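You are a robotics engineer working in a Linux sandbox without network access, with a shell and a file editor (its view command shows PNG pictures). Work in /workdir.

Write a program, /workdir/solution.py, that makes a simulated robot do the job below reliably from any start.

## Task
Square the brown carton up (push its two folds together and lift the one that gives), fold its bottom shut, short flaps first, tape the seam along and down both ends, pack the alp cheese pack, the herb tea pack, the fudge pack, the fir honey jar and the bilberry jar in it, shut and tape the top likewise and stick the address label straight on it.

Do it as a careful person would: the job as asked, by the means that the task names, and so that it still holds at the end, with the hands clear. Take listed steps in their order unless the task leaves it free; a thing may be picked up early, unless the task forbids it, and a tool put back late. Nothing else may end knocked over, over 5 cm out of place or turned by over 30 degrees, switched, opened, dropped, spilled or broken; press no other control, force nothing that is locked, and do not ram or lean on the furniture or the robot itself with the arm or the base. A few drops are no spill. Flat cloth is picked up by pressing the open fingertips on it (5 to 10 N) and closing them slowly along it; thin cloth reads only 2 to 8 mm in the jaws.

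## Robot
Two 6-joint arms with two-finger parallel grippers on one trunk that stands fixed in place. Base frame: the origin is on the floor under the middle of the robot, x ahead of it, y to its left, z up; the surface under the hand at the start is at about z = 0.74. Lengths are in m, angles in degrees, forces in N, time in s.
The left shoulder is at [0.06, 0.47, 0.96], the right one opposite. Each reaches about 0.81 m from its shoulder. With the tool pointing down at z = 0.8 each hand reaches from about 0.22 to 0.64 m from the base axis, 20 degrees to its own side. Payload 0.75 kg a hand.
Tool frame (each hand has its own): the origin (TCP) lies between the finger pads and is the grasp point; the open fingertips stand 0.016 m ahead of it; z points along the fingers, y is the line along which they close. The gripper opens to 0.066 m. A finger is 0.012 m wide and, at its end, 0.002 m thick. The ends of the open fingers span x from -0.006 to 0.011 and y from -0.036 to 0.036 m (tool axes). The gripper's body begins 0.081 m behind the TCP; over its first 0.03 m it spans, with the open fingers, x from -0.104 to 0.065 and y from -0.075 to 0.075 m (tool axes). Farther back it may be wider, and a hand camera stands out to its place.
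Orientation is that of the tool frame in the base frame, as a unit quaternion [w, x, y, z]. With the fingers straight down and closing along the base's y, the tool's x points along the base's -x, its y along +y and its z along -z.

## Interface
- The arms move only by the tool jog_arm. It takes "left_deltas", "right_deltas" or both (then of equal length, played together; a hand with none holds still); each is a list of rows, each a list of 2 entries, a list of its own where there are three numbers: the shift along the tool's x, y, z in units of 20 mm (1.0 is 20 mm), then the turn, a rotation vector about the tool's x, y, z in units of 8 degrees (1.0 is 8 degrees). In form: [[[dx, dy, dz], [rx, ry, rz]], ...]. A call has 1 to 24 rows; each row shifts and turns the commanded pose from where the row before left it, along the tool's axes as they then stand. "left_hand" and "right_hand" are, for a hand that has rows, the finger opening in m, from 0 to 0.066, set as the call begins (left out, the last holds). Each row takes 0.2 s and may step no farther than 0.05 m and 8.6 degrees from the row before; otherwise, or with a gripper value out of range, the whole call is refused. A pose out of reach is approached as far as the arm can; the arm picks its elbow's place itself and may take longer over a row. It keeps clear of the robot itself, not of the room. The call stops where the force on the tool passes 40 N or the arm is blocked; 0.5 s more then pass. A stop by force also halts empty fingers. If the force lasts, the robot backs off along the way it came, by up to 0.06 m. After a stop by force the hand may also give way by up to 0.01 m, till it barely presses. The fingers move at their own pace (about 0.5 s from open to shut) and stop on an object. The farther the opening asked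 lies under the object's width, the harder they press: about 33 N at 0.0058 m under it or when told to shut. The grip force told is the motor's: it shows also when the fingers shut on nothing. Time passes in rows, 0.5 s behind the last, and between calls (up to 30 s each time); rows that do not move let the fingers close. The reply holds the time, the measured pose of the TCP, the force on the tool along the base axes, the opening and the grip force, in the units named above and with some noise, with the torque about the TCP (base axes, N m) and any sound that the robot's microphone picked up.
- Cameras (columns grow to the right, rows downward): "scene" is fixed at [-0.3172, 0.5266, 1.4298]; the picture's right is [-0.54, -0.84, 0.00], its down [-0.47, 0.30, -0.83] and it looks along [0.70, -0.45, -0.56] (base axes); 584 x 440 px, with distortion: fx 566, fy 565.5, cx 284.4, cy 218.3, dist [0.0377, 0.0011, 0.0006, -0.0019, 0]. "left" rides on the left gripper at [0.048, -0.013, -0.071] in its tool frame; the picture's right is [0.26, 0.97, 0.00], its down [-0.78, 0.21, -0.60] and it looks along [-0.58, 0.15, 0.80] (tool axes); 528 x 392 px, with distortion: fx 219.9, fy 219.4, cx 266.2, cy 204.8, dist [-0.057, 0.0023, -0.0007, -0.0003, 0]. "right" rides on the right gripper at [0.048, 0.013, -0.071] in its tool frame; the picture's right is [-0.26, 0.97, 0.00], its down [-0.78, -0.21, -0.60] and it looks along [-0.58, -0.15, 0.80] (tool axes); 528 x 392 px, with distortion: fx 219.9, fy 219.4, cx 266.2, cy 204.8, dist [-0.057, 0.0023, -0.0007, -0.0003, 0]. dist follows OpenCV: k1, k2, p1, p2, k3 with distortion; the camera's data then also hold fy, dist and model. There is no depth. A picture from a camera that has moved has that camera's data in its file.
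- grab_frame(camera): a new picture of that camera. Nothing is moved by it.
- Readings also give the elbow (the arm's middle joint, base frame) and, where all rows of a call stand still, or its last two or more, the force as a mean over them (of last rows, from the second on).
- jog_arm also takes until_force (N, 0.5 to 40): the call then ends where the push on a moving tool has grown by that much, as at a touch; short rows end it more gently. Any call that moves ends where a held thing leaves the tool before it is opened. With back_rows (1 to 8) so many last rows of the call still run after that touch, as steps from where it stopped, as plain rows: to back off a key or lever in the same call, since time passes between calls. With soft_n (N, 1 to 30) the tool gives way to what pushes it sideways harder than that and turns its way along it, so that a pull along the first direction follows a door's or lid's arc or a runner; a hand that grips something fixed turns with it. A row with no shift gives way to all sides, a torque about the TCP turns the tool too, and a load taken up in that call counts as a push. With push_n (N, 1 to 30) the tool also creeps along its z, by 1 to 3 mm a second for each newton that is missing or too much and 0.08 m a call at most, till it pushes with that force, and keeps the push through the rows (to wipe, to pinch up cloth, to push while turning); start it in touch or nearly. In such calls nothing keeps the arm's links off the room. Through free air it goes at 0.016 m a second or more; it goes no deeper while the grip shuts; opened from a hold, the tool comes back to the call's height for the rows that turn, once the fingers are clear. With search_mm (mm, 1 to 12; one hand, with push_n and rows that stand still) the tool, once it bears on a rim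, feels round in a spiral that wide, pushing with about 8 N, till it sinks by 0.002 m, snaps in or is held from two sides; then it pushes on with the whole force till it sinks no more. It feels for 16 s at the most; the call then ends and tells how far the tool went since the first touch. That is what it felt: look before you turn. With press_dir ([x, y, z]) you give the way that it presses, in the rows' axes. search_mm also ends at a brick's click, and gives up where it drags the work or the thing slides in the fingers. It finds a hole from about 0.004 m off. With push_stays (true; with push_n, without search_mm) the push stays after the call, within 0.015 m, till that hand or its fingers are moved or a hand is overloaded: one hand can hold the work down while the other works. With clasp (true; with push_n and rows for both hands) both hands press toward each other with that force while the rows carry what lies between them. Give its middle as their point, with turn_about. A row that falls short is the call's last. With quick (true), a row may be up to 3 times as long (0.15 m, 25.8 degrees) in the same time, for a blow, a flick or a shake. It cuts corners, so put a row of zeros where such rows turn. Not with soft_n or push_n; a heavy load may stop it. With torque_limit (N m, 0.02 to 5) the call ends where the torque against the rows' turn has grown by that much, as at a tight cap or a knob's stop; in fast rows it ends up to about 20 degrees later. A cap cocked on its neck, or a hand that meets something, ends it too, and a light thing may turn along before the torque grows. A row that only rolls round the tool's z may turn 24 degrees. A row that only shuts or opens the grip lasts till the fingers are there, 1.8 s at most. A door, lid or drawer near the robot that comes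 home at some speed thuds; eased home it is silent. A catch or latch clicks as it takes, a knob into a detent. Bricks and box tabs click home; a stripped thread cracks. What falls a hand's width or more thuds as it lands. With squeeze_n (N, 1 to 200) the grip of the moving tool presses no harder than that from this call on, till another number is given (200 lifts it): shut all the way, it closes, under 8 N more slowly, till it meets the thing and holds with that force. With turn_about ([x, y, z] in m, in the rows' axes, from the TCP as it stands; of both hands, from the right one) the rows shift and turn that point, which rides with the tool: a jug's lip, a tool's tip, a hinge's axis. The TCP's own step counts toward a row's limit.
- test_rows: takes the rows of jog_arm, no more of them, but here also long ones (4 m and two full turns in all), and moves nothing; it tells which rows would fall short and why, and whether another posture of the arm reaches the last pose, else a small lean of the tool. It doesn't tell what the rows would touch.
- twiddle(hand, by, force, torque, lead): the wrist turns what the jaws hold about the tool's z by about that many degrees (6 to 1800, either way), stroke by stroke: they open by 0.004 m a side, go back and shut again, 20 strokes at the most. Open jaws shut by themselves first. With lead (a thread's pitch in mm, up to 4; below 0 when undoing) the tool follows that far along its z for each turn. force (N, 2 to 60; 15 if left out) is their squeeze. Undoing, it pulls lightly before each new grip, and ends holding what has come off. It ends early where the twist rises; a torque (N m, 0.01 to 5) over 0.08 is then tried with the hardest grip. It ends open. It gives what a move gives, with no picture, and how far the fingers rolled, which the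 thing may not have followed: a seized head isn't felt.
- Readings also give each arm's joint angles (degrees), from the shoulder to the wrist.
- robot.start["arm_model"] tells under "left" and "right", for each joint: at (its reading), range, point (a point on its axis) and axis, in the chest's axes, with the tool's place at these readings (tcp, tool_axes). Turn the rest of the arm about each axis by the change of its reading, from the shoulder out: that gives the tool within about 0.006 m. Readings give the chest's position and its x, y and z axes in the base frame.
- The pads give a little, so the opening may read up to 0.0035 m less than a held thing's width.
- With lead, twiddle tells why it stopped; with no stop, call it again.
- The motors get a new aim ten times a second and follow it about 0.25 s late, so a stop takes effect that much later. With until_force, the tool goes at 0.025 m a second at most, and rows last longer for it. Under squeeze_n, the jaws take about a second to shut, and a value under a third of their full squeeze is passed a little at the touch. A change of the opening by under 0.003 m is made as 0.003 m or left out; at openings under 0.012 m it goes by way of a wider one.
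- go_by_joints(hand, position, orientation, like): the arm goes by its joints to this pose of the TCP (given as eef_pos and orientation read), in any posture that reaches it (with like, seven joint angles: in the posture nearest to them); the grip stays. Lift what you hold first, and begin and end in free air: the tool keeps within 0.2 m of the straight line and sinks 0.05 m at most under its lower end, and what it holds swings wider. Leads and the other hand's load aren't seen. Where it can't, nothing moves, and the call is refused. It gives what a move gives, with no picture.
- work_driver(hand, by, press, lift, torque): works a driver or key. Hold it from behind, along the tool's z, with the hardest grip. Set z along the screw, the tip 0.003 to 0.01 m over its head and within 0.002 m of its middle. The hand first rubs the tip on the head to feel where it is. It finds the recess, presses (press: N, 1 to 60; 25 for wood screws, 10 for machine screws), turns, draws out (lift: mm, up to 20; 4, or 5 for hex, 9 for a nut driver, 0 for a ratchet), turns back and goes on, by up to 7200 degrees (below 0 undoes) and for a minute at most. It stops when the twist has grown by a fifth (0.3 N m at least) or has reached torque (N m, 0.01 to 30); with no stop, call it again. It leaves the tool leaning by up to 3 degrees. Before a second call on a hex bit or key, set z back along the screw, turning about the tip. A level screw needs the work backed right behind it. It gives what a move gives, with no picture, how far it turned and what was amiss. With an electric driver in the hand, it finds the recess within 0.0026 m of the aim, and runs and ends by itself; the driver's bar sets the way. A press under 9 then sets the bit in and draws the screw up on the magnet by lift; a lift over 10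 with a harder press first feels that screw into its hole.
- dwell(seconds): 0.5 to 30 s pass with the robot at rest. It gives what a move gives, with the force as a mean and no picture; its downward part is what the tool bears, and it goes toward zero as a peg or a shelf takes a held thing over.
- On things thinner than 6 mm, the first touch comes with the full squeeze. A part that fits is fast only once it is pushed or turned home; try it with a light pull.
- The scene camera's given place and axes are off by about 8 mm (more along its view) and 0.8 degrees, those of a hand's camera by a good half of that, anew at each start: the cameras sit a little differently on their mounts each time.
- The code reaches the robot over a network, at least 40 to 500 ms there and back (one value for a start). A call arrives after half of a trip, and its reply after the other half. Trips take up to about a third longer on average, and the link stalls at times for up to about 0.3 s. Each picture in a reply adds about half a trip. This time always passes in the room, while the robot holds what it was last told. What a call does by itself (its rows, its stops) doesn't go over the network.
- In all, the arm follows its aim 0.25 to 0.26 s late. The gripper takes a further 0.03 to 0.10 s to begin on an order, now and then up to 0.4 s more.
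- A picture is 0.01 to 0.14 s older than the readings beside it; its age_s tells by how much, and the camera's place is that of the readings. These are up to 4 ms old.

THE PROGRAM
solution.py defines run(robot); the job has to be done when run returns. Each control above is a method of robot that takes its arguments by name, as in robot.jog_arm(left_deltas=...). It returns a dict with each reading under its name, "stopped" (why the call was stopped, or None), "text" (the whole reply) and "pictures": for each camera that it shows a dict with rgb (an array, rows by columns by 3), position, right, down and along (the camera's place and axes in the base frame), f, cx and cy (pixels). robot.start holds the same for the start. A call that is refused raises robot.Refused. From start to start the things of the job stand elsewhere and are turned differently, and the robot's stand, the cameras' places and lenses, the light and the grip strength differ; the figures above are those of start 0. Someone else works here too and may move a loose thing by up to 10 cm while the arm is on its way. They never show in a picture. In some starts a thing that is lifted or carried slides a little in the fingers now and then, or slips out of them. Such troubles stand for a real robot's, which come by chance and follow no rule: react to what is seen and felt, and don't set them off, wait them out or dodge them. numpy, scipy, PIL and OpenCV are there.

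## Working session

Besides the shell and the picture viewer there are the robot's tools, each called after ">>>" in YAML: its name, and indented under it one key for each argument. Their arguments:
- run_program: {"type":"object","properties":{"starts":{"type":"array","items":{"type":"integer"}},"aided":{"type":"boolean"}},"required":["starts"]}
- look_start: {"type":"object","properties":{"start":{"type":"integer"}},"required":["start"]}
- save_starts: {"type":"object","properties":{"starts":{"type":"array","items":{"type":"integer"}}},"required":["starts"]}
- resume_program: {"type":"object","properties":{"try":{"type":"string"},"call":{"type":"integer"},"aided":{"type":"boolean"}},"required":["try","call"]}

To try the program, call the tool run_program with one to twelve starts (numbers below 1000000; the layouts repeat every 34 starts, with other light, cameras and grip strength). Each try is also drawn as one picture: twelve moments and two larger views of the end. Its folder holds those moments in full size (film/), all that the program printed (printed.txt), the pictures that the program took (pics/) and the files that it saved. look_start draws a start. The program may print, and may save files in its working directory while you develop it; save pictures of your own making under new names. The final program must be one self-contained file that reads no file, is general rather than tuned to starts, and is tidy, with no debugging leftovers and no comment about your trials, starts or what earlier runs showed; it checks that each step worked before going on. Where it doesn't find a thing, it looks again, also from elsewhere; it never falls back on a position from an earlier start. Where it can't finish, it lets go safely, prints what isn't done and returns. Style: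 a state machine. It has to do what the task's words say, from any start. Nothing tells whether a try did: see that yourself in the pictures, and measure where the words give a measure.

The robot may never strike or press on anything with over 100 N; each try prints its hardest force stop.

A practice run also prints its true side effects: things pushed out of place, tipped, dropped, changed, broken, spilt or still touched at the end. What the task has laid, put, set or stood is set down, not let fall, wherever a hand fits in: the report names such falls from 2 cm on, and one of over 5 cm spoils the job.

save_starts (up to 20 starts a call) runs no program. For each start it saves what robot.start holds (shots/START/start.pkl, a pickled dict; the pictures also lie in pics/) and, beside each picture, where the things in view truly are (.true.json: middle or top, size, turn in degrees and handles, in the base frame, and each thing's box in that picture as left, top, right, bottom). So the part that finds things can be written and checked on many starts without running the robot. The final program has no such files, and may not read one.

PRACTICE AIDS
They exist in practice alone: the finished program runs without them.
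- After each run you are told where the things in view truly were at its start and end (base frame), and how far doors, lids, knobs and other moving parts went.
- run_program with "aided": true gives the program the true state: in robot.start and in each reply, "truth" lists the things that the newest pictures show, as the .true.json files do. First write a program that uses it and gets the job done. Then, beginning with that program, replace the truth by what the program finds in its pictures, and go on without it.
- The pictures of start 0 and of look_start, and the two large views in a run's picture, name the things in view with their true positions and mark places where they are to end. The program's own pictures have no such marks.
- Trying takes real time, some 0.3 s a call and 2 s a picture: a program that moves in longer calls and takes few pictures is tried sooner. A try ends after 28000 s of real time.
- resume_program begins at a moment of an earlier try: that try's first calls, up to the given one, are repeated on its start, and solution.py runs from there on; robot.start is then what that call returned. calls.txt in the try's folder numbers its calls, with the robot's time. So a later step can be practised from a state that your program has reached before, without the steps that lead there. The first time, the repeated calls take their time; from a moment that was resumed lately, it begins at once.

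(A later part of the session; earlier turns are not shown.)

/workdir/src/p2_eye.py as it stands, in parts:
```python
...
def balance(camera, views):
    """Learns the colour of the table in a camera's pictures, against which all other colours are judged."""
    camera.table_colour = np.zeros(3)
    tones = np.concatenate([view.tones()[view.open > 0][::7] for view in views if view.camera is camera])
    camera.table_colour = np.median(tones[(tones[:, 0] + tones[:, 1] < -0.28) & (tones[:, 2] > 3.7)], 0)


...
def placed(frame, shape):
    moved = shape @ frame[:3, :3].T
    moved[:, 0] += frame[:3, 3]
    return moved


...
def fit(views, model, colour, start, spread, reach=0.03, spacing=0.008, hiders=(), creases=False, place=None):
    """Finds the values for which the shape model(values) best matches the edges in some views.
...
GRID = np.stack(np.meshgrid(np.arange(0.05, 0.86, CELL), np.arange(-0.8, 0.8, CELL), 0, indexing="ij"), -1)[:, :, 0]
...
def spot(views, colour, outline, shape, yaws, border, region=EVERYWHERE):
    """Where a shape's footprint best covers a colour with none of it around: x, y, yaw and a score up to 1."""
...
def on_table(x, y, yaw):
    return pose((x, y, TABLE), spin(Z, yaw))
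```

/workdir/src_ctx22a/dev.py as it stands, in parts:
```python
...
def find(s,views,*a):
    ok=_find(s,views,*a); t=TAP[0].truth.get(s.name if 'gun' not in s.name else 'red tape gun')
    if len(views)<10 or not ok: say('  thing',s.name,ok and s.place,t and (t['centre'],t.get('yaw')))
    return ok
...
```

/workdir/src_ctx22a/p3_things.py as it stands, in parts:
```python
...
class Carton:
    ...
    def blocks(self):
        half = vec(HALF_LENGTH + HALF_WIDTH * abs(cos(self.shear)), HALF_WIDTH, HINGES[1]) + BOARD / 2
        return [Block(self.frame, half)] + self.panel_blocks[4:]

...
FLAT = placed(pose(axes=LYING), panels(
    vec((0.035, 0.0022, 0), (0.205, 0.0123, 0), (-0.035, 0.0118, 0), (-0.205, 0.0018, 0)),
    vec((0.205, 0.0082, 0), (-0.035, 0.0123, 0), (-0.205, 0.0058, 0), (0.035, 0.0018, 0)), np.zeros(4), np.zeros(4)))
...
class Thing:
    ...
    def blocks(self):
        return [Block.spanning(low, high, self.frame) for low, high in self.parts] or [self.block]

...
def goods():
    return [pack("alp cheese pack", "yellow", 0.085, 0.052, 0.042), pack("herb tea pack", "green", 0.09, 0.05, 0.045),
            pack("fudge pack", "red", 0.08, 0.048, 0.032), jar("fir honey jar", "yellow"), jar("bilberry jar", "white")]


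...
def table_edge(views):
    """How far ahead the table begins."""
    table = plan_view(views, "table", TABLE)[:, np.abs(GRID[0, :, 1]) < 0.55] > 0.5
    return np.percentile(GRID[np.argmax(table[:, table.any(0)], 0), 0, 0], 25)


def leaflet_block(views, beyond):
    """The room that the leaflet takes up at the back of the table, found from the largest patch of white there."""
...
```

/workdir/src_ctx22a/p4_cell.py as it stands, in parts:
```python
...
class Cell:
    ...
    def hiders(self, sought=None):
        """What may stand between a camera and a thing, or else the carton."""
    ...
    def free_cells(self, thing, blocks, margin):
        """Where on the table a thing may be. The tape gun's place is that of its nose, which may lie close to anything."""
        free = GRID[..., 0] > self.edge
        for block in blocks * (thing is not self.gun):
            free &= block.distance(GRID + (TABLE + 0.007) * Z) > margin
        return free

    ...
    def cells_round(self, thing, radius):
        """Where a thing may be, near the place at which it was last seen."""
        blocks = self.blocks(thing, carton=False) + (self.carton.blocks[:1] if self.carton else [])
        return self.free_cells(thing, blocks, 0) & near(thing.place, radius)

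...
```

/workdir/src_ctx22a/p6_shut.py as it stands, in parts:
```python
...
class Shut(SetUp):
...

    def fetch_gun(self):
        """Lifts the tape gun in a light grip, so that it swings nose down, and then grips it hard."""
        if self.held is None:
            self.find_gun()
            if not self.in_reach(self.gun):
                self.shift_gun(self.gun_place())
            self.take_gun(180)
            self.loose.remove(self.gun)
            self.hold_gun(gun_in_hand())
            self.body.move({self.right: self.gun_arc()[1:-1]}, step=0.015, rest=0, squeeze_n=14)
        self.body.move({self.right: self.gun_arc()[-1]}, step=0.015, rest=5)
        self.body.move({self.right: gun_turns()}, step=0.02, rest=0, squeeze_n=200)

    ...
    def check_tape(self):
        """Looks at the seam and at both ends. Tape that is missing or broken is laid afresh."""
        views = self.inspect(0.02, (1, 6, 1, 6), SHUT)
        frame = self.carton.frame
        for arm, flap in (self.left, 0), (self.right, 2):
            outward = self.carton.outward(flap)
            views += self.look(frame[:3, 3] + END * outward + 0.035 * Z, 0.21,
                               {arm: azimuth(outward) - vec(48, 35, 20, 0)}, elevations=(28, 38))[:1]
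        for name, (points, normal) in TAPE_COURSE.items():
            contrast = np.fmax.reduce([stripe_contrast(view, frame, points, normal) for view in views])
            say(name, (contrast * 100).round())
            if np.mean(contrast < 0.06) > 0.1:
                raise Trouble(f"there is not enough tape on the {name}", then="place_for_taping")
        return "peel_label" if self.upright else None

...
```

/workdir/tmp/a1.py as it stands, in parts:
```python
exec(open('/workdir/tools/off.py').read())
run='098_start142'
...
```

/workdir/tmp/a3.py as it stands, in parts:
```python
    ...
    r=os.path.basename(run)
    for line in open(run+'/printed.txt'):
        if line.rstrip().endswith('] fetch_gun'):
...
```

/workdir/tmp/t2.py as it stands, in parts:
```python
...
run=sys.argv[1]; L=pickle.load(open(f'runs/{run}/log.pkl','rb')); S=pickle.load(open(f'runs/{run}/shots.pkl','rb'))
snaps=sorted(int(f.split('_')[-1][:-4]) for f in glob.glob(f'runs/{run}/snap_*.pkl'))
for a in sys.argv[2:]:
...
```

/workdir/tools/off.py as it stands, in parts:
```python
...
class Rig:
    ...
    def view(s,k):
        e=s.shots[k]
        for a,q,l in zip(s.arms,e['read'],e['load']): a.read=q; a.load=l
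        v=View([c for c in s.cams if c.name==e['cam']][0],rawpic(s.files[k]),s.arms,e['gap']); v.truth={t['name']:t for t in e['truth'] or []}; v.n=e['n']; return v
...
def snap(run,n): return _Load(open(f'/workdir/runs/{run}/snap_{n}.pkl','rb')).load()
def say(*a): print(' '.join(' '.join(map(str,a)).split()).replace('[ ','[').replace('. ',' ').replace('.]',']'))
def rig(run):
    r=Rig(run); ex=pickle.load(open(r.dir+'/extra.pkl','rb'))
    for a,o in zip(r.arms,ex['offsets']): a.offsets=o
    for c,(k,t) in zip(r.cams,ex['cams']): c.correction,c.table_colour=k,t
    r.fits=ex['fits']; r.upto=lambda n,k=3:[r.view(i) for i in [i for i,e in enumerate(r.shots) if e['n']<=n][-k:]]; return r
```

```bash
cd /workdir; cat src/p7_pack.py
```

```text
# ---------------------------------------------------------------- turning over and packing

CLASP = 13
TURNING = vec(0.37, -0.03, 0.97)
FLOOR = -HINGES[0] + BOARD / 2
# Where the goods go: along and across the seam, their turn, and tilts of the hand that are easy there.
# They stand staggered, which leaves room for the fingers.
SLOTS = {"alp cheese pack": (-0.068, -0.026, 0, (-30, -18, 18, 30)), "herb tea pack": (0.07, -0.031, 90, (-24, -12, 0, 12)),
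         "fudge pack": (0.008, 0.037, 90, (-18, -6, 6)), "fir honey jar": (-0.062, 0.044, 0, (-30, -18, 18)),
         "bilberry jar": (0.07, 0.05, 0, (-30, -12, 12))}
TILTS = range(-36, 37, 6)
RIGHTING = (-54, -45, -36, 36, 45, 54)      # the tilts from its axis at which a toppled jar can be taken and stood up
SPLAYED = -46               # where the top flaps rest once they are bent outward
PACKING = Carton(on_table(*TOP_PLACE) @ pose(SITTING * Z), upper=np.full(4, float(SPLAYED)))


def clasping(frame, arm, pitch, height, back, swing, roll):
    """The open hand with one of the carton's upright corners between its fingertips."""
    slant = (52 if arm.name == "left" else 45) + swing
    outward, across = heading(-slant), heading(90 - slant)
    point = vec(END, -SIDE, height) + (back - OPEN / 2 * sin(2 * slant)) * outward + OPEN / 2 * cos(2 * slant) * across
    axes = spin(across, pitch) @ axes_from(-outward, -across) @ spin(Z, roll)
    return frame @ pose(axes=spin(Z, 90 + 90 * arm.mirror)) @ at_tip(point, axes)


def diagonal(frame):
    """The direction from the corner that the right hand clasps to that of the left."""
    return frame[:3, :3] @ unit(vec(END, -SIDE, 0))


def gripping(thing, turn, tilt, lean=0):
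    """The hand across a thing, in that thing's frame. It tilts along the thing and leans across it."""
    height = thing.high[2] / 2 if thing.toppled else thing.high[2] - 0.011
    return pose(height * Z, spin(Z, turn) @ spin(Y, tilt) @ spin(X, lean) @ DOWN) @ pose(-0.009 * Z)


def taking(thing, place, grasp):
    """The hand over a thing at a place on the table, and round it."""
    return [shifted(thing.frame_at(place) @ grasp, up * Z) for up in (0.06, 0)]


def turns_of(thing):
    """The turns that leave a thing's outline as it is."""
    return range(0, 360, 15 if thing.is_jar else 180)


class Pack(Shut):
    """The steps from the taped bottom to the filled carton."""

    turned = None           # the carton as it is to stand once it is turned over
    packed = 0              # how many of the goods are in it
    taken = None            # the thing in the left hand
    grasp = None            # the hand's frame in that of the thing

    def lead_clasped(self, legs, height):
        """Clasps two corners of the carton, leads it along some legs and lets go.

        Each leg is a list of the carton's frames, each with the share of its full slope that a hand has there.
        """
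        body, stages = self.body, [stage for leg in legs for stage in leg]

        def hand(arm, stage, pitch, *option, back=0.0):
            return clasping(stage[0], arm, pitch * stage[1], height, back, *option)

        def ranking(arm):
            return self.ranked(arm, lambda *option: [hand(arm, stages[0], *option, back=0.05)]
                               + [hand(arm, stage, *option) for stage in stages] + [hand(arm, stages[-1], *option, back=0.05)],
                               itertools.product((35, 22, 48), (0, -8, 8), ROLLS),
                               self.blocks(carton=False), lambda pitch, swing, _: abs(pitch - 35) / 50 + abs(swing) / 20, gap=OPEN)

        def hands(leg, back=0.0):
            return {arm: [hand(arm, stage, *option, back=back) for stage in leg] for arm, option in chosen.items()}

        def squeeze(stage, force):
            return {arm: arm.mirror * force * diagonal(stage[0]) for arm in self.arms}

        chosen = self.choose_pair(*map(ranking, self.arms), (OPEN, OPEN), lambda left, right: abs(left[0] - right[0]) / 50)
        starts = {arm: way[0] for arm, way in hands(stages[:1], 0.02).items()}
        self.approach(starts, dict.fromkeys(starts, OPEN), {arm: -0.04 * start[:3, 2] for arm, start in starts.items()},
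                      self.confirm_carton)
        body.move(hands(stages[:1]), rows=8, rest=2, push=squeeze(stages[0], CLASP))
        for leg in legs:
            slack = sum((arm.where - arm.target)[:3, 3] @ unit(arm.push) for arm in self.arms)
            say('slack', round(slack, 4), true_box())
            if slack > 0.014:
                raise Trouble("the carton is not between the hands")
            body.move(hands(leg), step=0.015, turn=5, push=squeeze(leg[-1], CLASP))
        body.move(hands(stages[-1:], 0.005), rows=6, push=squeeze(stages[-1], 0))
        body.move(hands(stages[-1:], 0.05), step=0.015)

    def slide(self, goal):
        """Slides the standing carton to another frame."""
        start = self.carton.frame
        frames = between(shifted(start, 0.004 * Z), shifted(goal, 0.004 * Z), np.linspace(0, 1, 5))
        self.lead_clasped([[(start, -1)] + [(frame, -1) for frame in frames] + [(shifted(goal, -0.003 * Z), -1)]], 0.015)
        self.carton.frame = goal
        self.inspect(0.02, (1, 6, 1, 6))

    def draw(self, goal):
        """Draws the standing carton to another frame by one of its upright flaps."""
        start = self.carton.frame
        turned = pose(start[:3, 3] + 0.3 * (goal - start)[:3, 3], goal[:3, :3])
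        self.carry_carton([start, *between(shifted(start, 0.002 * Z), shifted(turned, 0.002 * Z), np.linspace(0, 1, 6)), goal, goal])
        self.carton.frame = goal

    def bring_back(self):
        """After a mishap, brings the carton back if it has been pushed far, and names the state to go on with."""
        if self.attempt < 2:
            self.inspect(0.03, 8)
            start, goal = self.carton.frame, self.work_place()
            if np.linalg.norm((start - goal)[:2, 3]) > 0.045 or abs(turn_between(start, goal)[2]) > 25:
                (self.draw if abs(self.carton.upper[1]) < 8 else self.slide)(goal)
        return self.task

    def place_for_taping(self):
        """Slides the carton back to its place, should it have got out of the tape gun's reach, or too close to something."""
        self.inspect(0.02, (1, 6, 1, 6), SHUT)
        frames = self.carton.frame, self.work_place()
        now, there = self.taping_costs(frames) + self.standing_costs(frames) + crowding(footprints(frames), gun_room(self.gun))
        say('place costs', round(now, 2), round(there, 2))
        if now > max(0.7, there + 0.3) and self.attempt < 3:
            self.slide(frames[1])

    def tidy_gun(self):
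        """Brings the tape gun back to where it belongs if it lies too far off, and first makes room for it."""
        for _ in range(3):
            off = np.linalg.inv(self.gun_home.block.frame) @ self.gun.block.frame
            say('gun off', off[:2, 3], azimuth(off[:3, 0]))
            if np.linalg.norm(off[:2, 3]) < 0.04 and abs(azimuth(off[:3, 0])) < 26:
                return
            self.find_gun()
            start = self.carton.frame
            shifts = vec(*itertools.product(np.arange(-2, 7) / 100, np.arange(0, 13) / 100, [0]))
            frames = [shifted(start, shift) for shift in shifts]
            outlines, costs = footprints(frames), self.standing_costs(frames) + [effort(shift) for shift in shifts]
            gun, costs = min(((gun, costs + cost + crowding(outlines, gun_room(gun))) for gun, cost in self.homes()),
                             key=lambda home: home[1].min())
            if shifts[costs.argmin()].any():
                self.slide(frames[costs.argmin()])
            self.shift_gun(gun.place)
        raise Trouble("the tape gun does not stay where it is put")

    def turning_place(self):
        """A point on the table round which the carton can turn without meeting anything."""
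        points = vec(*itertools.product(np.arange(35, 45) / 100, np.arange(-10, 9) / 100, [TABLE + 0.005]))
        clear = np.min([block.distance(points) for block in self.blocks(carton=False)], 0) - np.hypot(END, SIDE)
        return points[np.argmin(np.linalg.norm(points[:, :2] - (0.37, -0.02), axis=1) + 3 * np.maximum(0.025 - clear, 0)
                                + 9 * np.maximum(self.edge + 0.08 - points[:, 0], 0)), :2]

    def turn_over(self):
        """Lifts the carton by two opposite corners and turns it about the line between them."""
        self.inspect(0.02, 2)
        start, end = self.carton.frame, vec(*self.turning_place(), TABLE + SITTING)
        middle, yaw = TURNING + (end - TURNING) * (0.6, 0.6, 0), 90 - azimuth(diagonal(start))
        rising = [(pose(start[:3, 3] + (middle - start[:3, 3]) * (k * k, k * k, k), spin(Z, yaw * k * k) @ start[:3, :3]), k / 2 - 1)
                  for k in np.linspace(0, 1, 5)]
        turning = [(pose(middle, spin(Y, angle) @ rising[-1][0][:3, :3]), -cos(angle) / 2) for angle in range(15, 181, 15)]
        axes = turning[-1][0][:3, :3]
        sinking = [(pose(end + (middle - end) * (k * k, k * k, k) - 0.002 * Z, axes), 1 - k / 2) for k in (0.7, 0.4, 0.1, 0)]
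        self.turned = Carton(pose(end, axes @ spin(X, 180)), lower=np.full(4, 90.0))
        self.lead_clasped([rising[:2], rising[2:], turning, sinking], -0.02)
        self.carton = self.turned
        self.inspect(0.02)
        self.upright, self.turned = True, None

    def find_turned(self):
        """After a mishap, finds out which way up the carton stands, and names the state to go on with."""
        centre = self.carton.frame[:2, 3]
        guesses = [("turn_over", Carton(on_table(*centre, yaw) @ pose(STANDING * Z), upper=np.full(4, 90.0))) for yaw in (90, 150)]
        guesses += [("align", self.turned)] if self.turned else []
        state, self.carton = self.likeliest(guesses)
        self.upright = state == "align"
        return state

    def align(self):
        """Brings the open carton to where it is to be packed and taped."""
        for _ in range(3):
            self.inspect(0.02)
            start, goal = self.carton.frame, self.work_place()
            if np.linalg.norm((start - goal)[:2, 3]) < 0.012 and abs(turn_between(start, goal)[2]) < 5:
                return
            self.draw(goal)
        raise Trouble("the carton does not stay where it is put")

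    def splay(self):
        """Bends the top flaps outward, out of the hand's way."""
        if self.attempt:
            self.measure_flaps(0, 1, 2, 3)
        for first, flaps in (1, {self.left: 3, self.right: 1}), (0, {self.left: 0, self.right: 2}):
            angles = self.carton.upper[first::2]
            if max(angles) > -30:
                stages = [(angle, 0.068) for angle in np.linspace(max(angles) + 4, -88, 10)]
                self.push_flaps({arm: (flap, stages) for arm, flap in flaps.items()}, 1, 10)
                self.carton.upper[first::2] = SPLAYED
        self.measure_flaps(0, 1, 2, 3)
        if max(self.carton.upper) > -30:
            raise Trouble("a flap still stands in the way")

    def slot(self, thing, turn=0, skew=0):
        """The frame in which a thing is let go in the carton. It may be skewed, to stand on one edge."""
        along, across, yaw, _ = SLOTS[thing.name]
        rest = pose((along, across, FLOOR + 0.02 + thing.high[1] * abs(sin(skew))), spin(Z, yaw + turn) @ spin(X, skew))
        return self.carton.frame @ rest @ pose(-0.02 * Z)

    def ways_in(self, thing, grasp):
        """The ranked ways to put a thing into its slot. The flaps give way, so they count as splayed farther."""
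        def way(turn, skew):
            return [shifted(self.slot(thing, turn, skew) @ grasp, up * Z) for up in (0.125, 0.05, 0.004)]

        blocks = replace(self.carton, upper=self.carton.upper - 15).panel_blocks[:8]
        blocks += [Block.spanning(other.low, other.high, self.slot(other)) for other in self.goods[:self.packed]]
        return self.ranked(self.left, way, itertools.product(turns_of(thing), (0, -6, 6, -12, 12)), blocks,
                           lambda _, skew: abs(skew) / 30, gap=2 * thing.high[1] + 0.008, touching=self.taken is thing)

    def taking_cost(self, thing, place):
        """How hard it will be to take a thing from a place, once the open carton stands ready."""
        blocks = self.blocks(thing, carton=False) + [Block(block.frame, block.half + 0.008) for block in PACKING.blocks]
        tilts = RIGHTING if thing.toppled else SLOTS[thing.name][3]
        ways = [taking(thing, place, gripping(thing, turn, tilt)) for turn in turns_of(thing) for tilt in tilts]
        return self.rate(self.left, ways, blocks, gap=OPEN, touching=self.taken is thing)[0].min()

    def take(self, thing, slants, dislike):
        """Takes up a thing with the left hand, at the easiest of some slants."""
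        body, left = self.body, self.left
        carton = replace(self.carton, upper=self.carton.upper - 15).blocks if self.carton else []
        grip = self.choose(left, lambda *grip: taking(thing, thing.place, gripping(thing, *grip)),
                           [(turn, *slant) for turn in turns_of(thing) for slant in slants], self.blocks(thing, carton=False) + carton,
                           lambda _, *slant: dislike(*slant), gap=OPEN, touching=False)
        say(thing.name, grip)
        self.grasp = gripping(thing, *grip)
        above, goal = taking(thing, thing.place, self.grasp)
        self.approach({left: goal}, {left: OPEN}, {left: 0.06 * Z}, lambda: self.confirm_thing(thing), 0.012)
        body.grip(left, 0, squeeze_n=thing.squeeze)
        body.stay(left, rows=3)
        self.hold_thing(thing)
        self.check_grip()
        body.move({left: shifted(above, 0.02 * Z)}, step=0.012)

    def put_aside(self):
        """Sets the thing in the left hand down on the table, at the nearest free place from which it is easy to take.

        A toppled jar is stood up if it is held from the side of its lid. Otherwise it is laid so that it can be.
        """
        body, left, thing = self.body, self.left, self.taken
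        thing.toppled = thing.toppled and -self.grasp[2, 2] < cos(max(RIGHTING) + 1)
        blocks = self.blocks()
        points = [vec(x, y, TABLE + 0.005) for x in np.arange(max(self.edge + 0.07, 0.28), 0.56, 0.025)
                  for y in np.arange(0.22, 0.53, 0.025)]
        clear = {tuple(point[:2]): room(point, blocks) for point in points}
        points = sorted(clear, key=lambda point: np.linalg.norm(point - left.tip[:2]) + 8 * max(0.11 - clear[point], 0))
        places = [(*point, yaw) for point in points[:40] if clear[point] > 0.06 for yaw in range(0, 360, 30)]
        place = self.choose(left, lambda *place: taking(thing, place, self.grasp), places, blocks,
                            lambda *place: 4 * self.taking_cost(thing, place) + points.index(place[:2]) / 60,
                            gap=OPEN, touching=True)
        above, goal = taking(thing, place, self.grasp)
        say('aside', thing.name, np.round(place, 2), self.taking_cost(thing, place))
        self.approach({left: shifted(goal, 0.003 * Z)}, {}, {left: 0.06 * Z}, self.check_grip, 0.008)
        self.check_grip()
        body.grip(left, OPEN, squeeze_n=200)
        thing.place = vec(*place)
        self.loose.append(thing)
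        self.hold_thing(None)
        body.move({left: above})

    def shift_thing(self, thing):
        if thing.toppled:
            self.take(thing, [(side * tilt, 0) for side in (-1, 1) for tilt in range(36, 136, 9)],
                      lambda tilt, _: 0 if tilt in RIGHTING else 1.5 + abs(abs(tilt) - 90) / 60)
        else:
            self.take(thing, list(itertools.product(range(-42, 43, 6), (0, -8, 8, -16, 16))),
                      lambda tilt, lean: abs(tilt) / 60 + abs(lean) / 20)
        self.put_aside()

    def find_goods(self, thing):
        """Takes a close look at one of the goods. After a mishap a jar may lie on its side, and is then stood up."""
        for _ in range(5):
            if not (thing.is_jar and (thing.slipped or self.attempt) and self.lies_toppled(thing)):
                return self.find_thing(thing, self.left)
            self.shift_thing(thing)
        raise Trouble(f"the {thing.name} does not stay upright")

    def gather(self):
        """While the table is still flat, moves the goods that would be hard to take once the open carton stands there."""
        def awkward(thing):
            return self.taking_cost(thing, thing.place) > 1.3

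        if self.taken:
            self.put_aside()
        for thing in self.goods:
            if (thing.slipped or awkward(thing)) and self.attempt < 3:
                self.find_goods(thing)
                if awkward(thing):
                    self.shift_thing(thing)

    def pick(self):
        """Takes up the next of the goods at a tilt that also suits its slot. Failing that, it is moved to a better place."""
        thing = self.goods[self.packed]
        if self.taken:
            self.put_aside()
        self.find_goods(thing)
        costs = {}
        for tilt in TILTS:
            with suppress(Trouble):
                costs[tilt, 0] = self.ways_in(thing, gripping(thing, 0, tilt))[0][0]
        try:
            self.take(thing, costs, lambda tilt, _: costs[tilt, 0] + abs(tilt) / 100)
        except NoWay:
            self.shift_thing(thing)
            raise

    def hold_thing(self, thing):
        """Notes that the left hand holds a thing, or nothing any more."""
        self.taken = thing
        if thing is None:
            return self.left.hold()
        reach = thing.high[0] - thing.high[1]
        self.left.hold(np.linalg.inv(self.grasp), vec(*[(x, 0, thing.high[2] / 2, 0.031) for x in (-reach, 0, reach)]),
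                       1.5, 130 if thing.toppled else 40)
        self.loose.remove(thing)

    def holds_thing(self):
        """Whether the opening is the thing's width, or the height of a pack that has fallen on its side."""
        sizes = vec(2 * self.taken.high[1], self.taken.high[2])[:1 + self.taken.slipped]
        return np.abs(self.body.opening(self.left) + 0.001 - sizes).min() < 0.005

    def check_grip(self):
        if not self.holds_thing():
            raise Trouble(f"the {self.taken.name} is not in the hand")

    def lose_thing(self):
        """Notes that the thing has slipped out of the hand: into the carton, or else to be sought below it."""
        self.taken.place[:2], self.taken.slipped = self.left.tip[:2], True
        if self.upright and np.all(np.abs(within(self.carton.frame, self.left.tip)[:2]) < (END - 0.015, SIDE - 0.015)):
            self.packed += 1
        else:
            self.loose.append(self.taken)
        self.hold_thing(None)

    def put(self):
        """Sets the thing in the left hand down in its slot."""
        body, left, thing = self.body, self.left, self.taken
        if thing is None:
            return self.after_packing()
        self.check_grip()
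        self.inspect(flaps=3)
        self.travel({self.right: RESTING})
        goal = shifted(self.slot(thing, *self.ways_in(thing, self.grasp)[0][1]) @ self.grasp, 0.004 * Z)
        self.approach({left: shifted(goal, 0.062 * Z)}, {}, {left: 0.06 * Z}, self.confirm_carton)
        self.check_grip()
        body.trim(left)
        idle = body.force(left)[2]
        body.move({left: goal}, step=0.008, rest=2)
        say('lag', ((left.where - left.target)[:3, 3] * 1000).round(), body.force(left))
        if 1000 * (left.where - left.target)[2, 3] + body.force(left)[2] - idle > 17:
            raise Trouble(f"the {thing.name} does not go down into its slot")
        self.check_grip()
        body.grip(left, 2 * thing.high[1] + 0.008, squeeze_n=200)
        self.hold_thing(None)
        self.packed += 1
        body.move({left: [shifted(goal, 0.11 * Z), left.drawn_in(shifted(goal, 0.15 * Z))]}, step=0.015)
        say('put', thing.name, true_thing(self, thing))
        return self.after_packing()

    def after_packing(self):
        return "pick" if self.packed < len(self.goods) else "fold_short_flaps"
```

```bash
cd /workdir; grep -n orange src/*.py | cut -c1-120; cat > tmp/cast.py <<'E'
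exec(open('/workdir/tools/off.py').read())
import re
G={'none':(1,1,1),'warm':(1.32,1,0.82),'cold':(0.76,1,1.22),'bwarm':(1.5,1.15,0.95),'dark':(0.7,0.7,0.7),'bright':(1.3,1.3,1.3)}
_raw=rawpic
def test(run,name):
    global rawpic
    def rawpic(f):
        d=_raw(f)
        if 'scene' not in f: d['rgb']=np.clip(d['rgb']*np.array(G[name]),0,255).astype(np.uint8)
        return d
    r=rig(run); ns=sorted(int(f.split('_')[-1][:-4]) for f in glob.glob(r.dir+'/snap_*.pkl')); job=snap(run,ns[1])
    V=[r.view(k) for k,e in enumerate(r.shots) if e['n']<=ns[1]]
    for c in r.cams: balance(c,V)
    out=[r.cams[0].table_colour.round(2)]
    *guess,score=spot(V,'card','card',FLAT,range(-50,51,5),0.03); res=fit(V,lambda v:placed(on_table(*v),FLAT),'card',guess,(.03,.03,5))
    out+=['flat %.2f %.2f d%.0f'%(score,res.support,1000*np.linalg.norm(res.values[:2]-job.flat[:2])),'edge %.0f'%(1000*(table_edge(V)-job.edge))]
    leaflet=leaflet_block(V,job.flat[0]+0.1); out+=['leaf %.0f'%(1000*(leaflet.frame-job.fixed[0].frame)[0,3])]
    job.loose=[]
    for thing in job.goods[::-1]+[job.gun,job.label]:
        was=thing.place.copy()
        free=job.free_cells(thing,[leaflet]+job.blocks()[len(job.fixed):],0.012)
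        side=np.sign(GRID[...,1]-job.flat[1])==(-1 if thing is job.gun or thing is job.label else 1)
        ok=thing.find(V,free&side) or thing.find(V,free); d=np.linalg.norm((thing.place-was)[:2])
        if not ok or d>0.008: out.append(f'{thing.name} {ok} {d:.3f}')
        thing.place=was; job.loose.append(thing)
    # close looks
    for line in open(r.dir+'/printed.txt'):
        m=re.match(r'\[(\d+) \d+s\] (pick|peel_label|fetch_gun)$',line.strip())
        if not m: continue
        n=int(m[1]); j=snap(run,n); th={'pick':j.goods[min(j.packed,4)],'peel_label':j.label,'fetch_gun':j.gun}[m[2]]
        k=[k for k,e in enumerate(r.shots) if e['n']>n][0]; v=r.view(k)
        ok=th.find([v],j.cells_round(th,0.02),j.hiders(th),0.95)
        if not ok: out.append('close:'+th.name)
    say(run,name,*out)
for run in sys.argv[2:]:
    for name in sys.argv[1].split(','): test(run,name)
E
(python3 tmp/cast.py none,warm,cold,bwarm,dark,bright 098_start137 098_start141 > tmp/c1.txt 2>&1 &  python3 tmp/cast.py none,warm,cold,bwarm,dark,bright 098_start136 098_start155 > tmp/c2.txt 2>&1; wait); cat tmp/c1.txt tmp/c2.txt
```

```text
src/p2_eye.py:10:    "orange": ((0.53, -3, -2), (3, -0.17, 1)),
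098_start137 none [-0.26 -0.17 4.75] flat 0.89 0.95 d0 edge 0 leaf 0 close:fudge pack close:tape gun
098_start137 warm [0 -0.37 4.75] flat 0.89 0.95 d0 edge 0 leaf 0 close:fudge pack close:tape gun
098_start137 cold [-0.52 0.01 4.76] flat 0.88 0.95 d0 edge 0 leaf 0 close:fudge pack close:tape gun
098_start137 bwarm [-0 -0.36 4.88] flat 0.89 0.95 d0 edge 0 leaf 0 close:fudge pack close:tape gun
098_start137 dark [-0.25 -0.17 4.41] flat 0.88 0.95 d0 edge 0 leaf 0 close:fudge pack close:tape gun
098_start137 bright [-0.26 -0.18 5 ] flat 0.89 0.95 d0 edge 0 leaf 0 close:fudge pack close:tape gun
098_start141 none [-0.28 -0.16 4.76] flat 0.91 0.95 d0 edge 0 leaf 0
098_start141 warm [-0.02 -0.35 4.76] flat 0.91 0.95 d0 edge -5 leaf 0
098_start141 cold [-0.55 0.03 4.77] flat 0.90 0.95 d0 edge 0 leaf 0
098_start141 bwarm [-0.03 -0.34 4.89] flat 0.91 0.95 d0 edge -5 leaf 0
098_start141 dark [-0.28 -0.15 4.42] flat 0.91 0.95 d0 edge 0 leaf 0
098_start141 bright [-0.28 -0.16 5 ] flat 0.91 0.95 d0 edge 0 leaf 0
098_start136 none [-0.18 -0.21 4.7 ] flat 0.81 0.91 d0 edge 0 leaf 0
098_start136 warm [0.08 -0.41 4.69] flat 0.82 0.91 d0 edge 0 leaf 0
098_start136 cold [-0.44 -0.03 4.71] flat 0.81 0.91 d0 edge 0 leaf 0
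098_start136 bwarm [0.08 -0.4 4.82] flat 0.82 0.91 d0 edge 0 leaf 0
098_start136 dark [-0.17 -0.21 4.35] flat 0.81 0.91 d0 edge 0 leaf 0
098_start136 bright [-0.18 -0.22 4.95] flat 0.82 0.91 d0 edge 0 leaf 0
098_start155 none [-0.32 -0.14 4.78] flat 0.66 0.75 d0 edge 0 leaf 0
098_start155 warm [-0.06 -0.34 4.78] flat 0.66 0.75 d0 edge 0 leaf 0
098_start155 cold [-0.57 0.04 4.8 ] flat 0.66 0.75 d0 edge 0 leaf 0
098_start155 bwarm [-0.07 -0.33 4.91] flat 0.66 0.75 d0 edge 0 leaf 0
098_start155 dark [-0.32 -0.14 4.43] flat 0.66 0.75 d0 edge 0 leaf 0
098_start155 bright [-0.33 -0.14 5.03] flat 0.66 0.75 d0 edge 0 leaf 0
```

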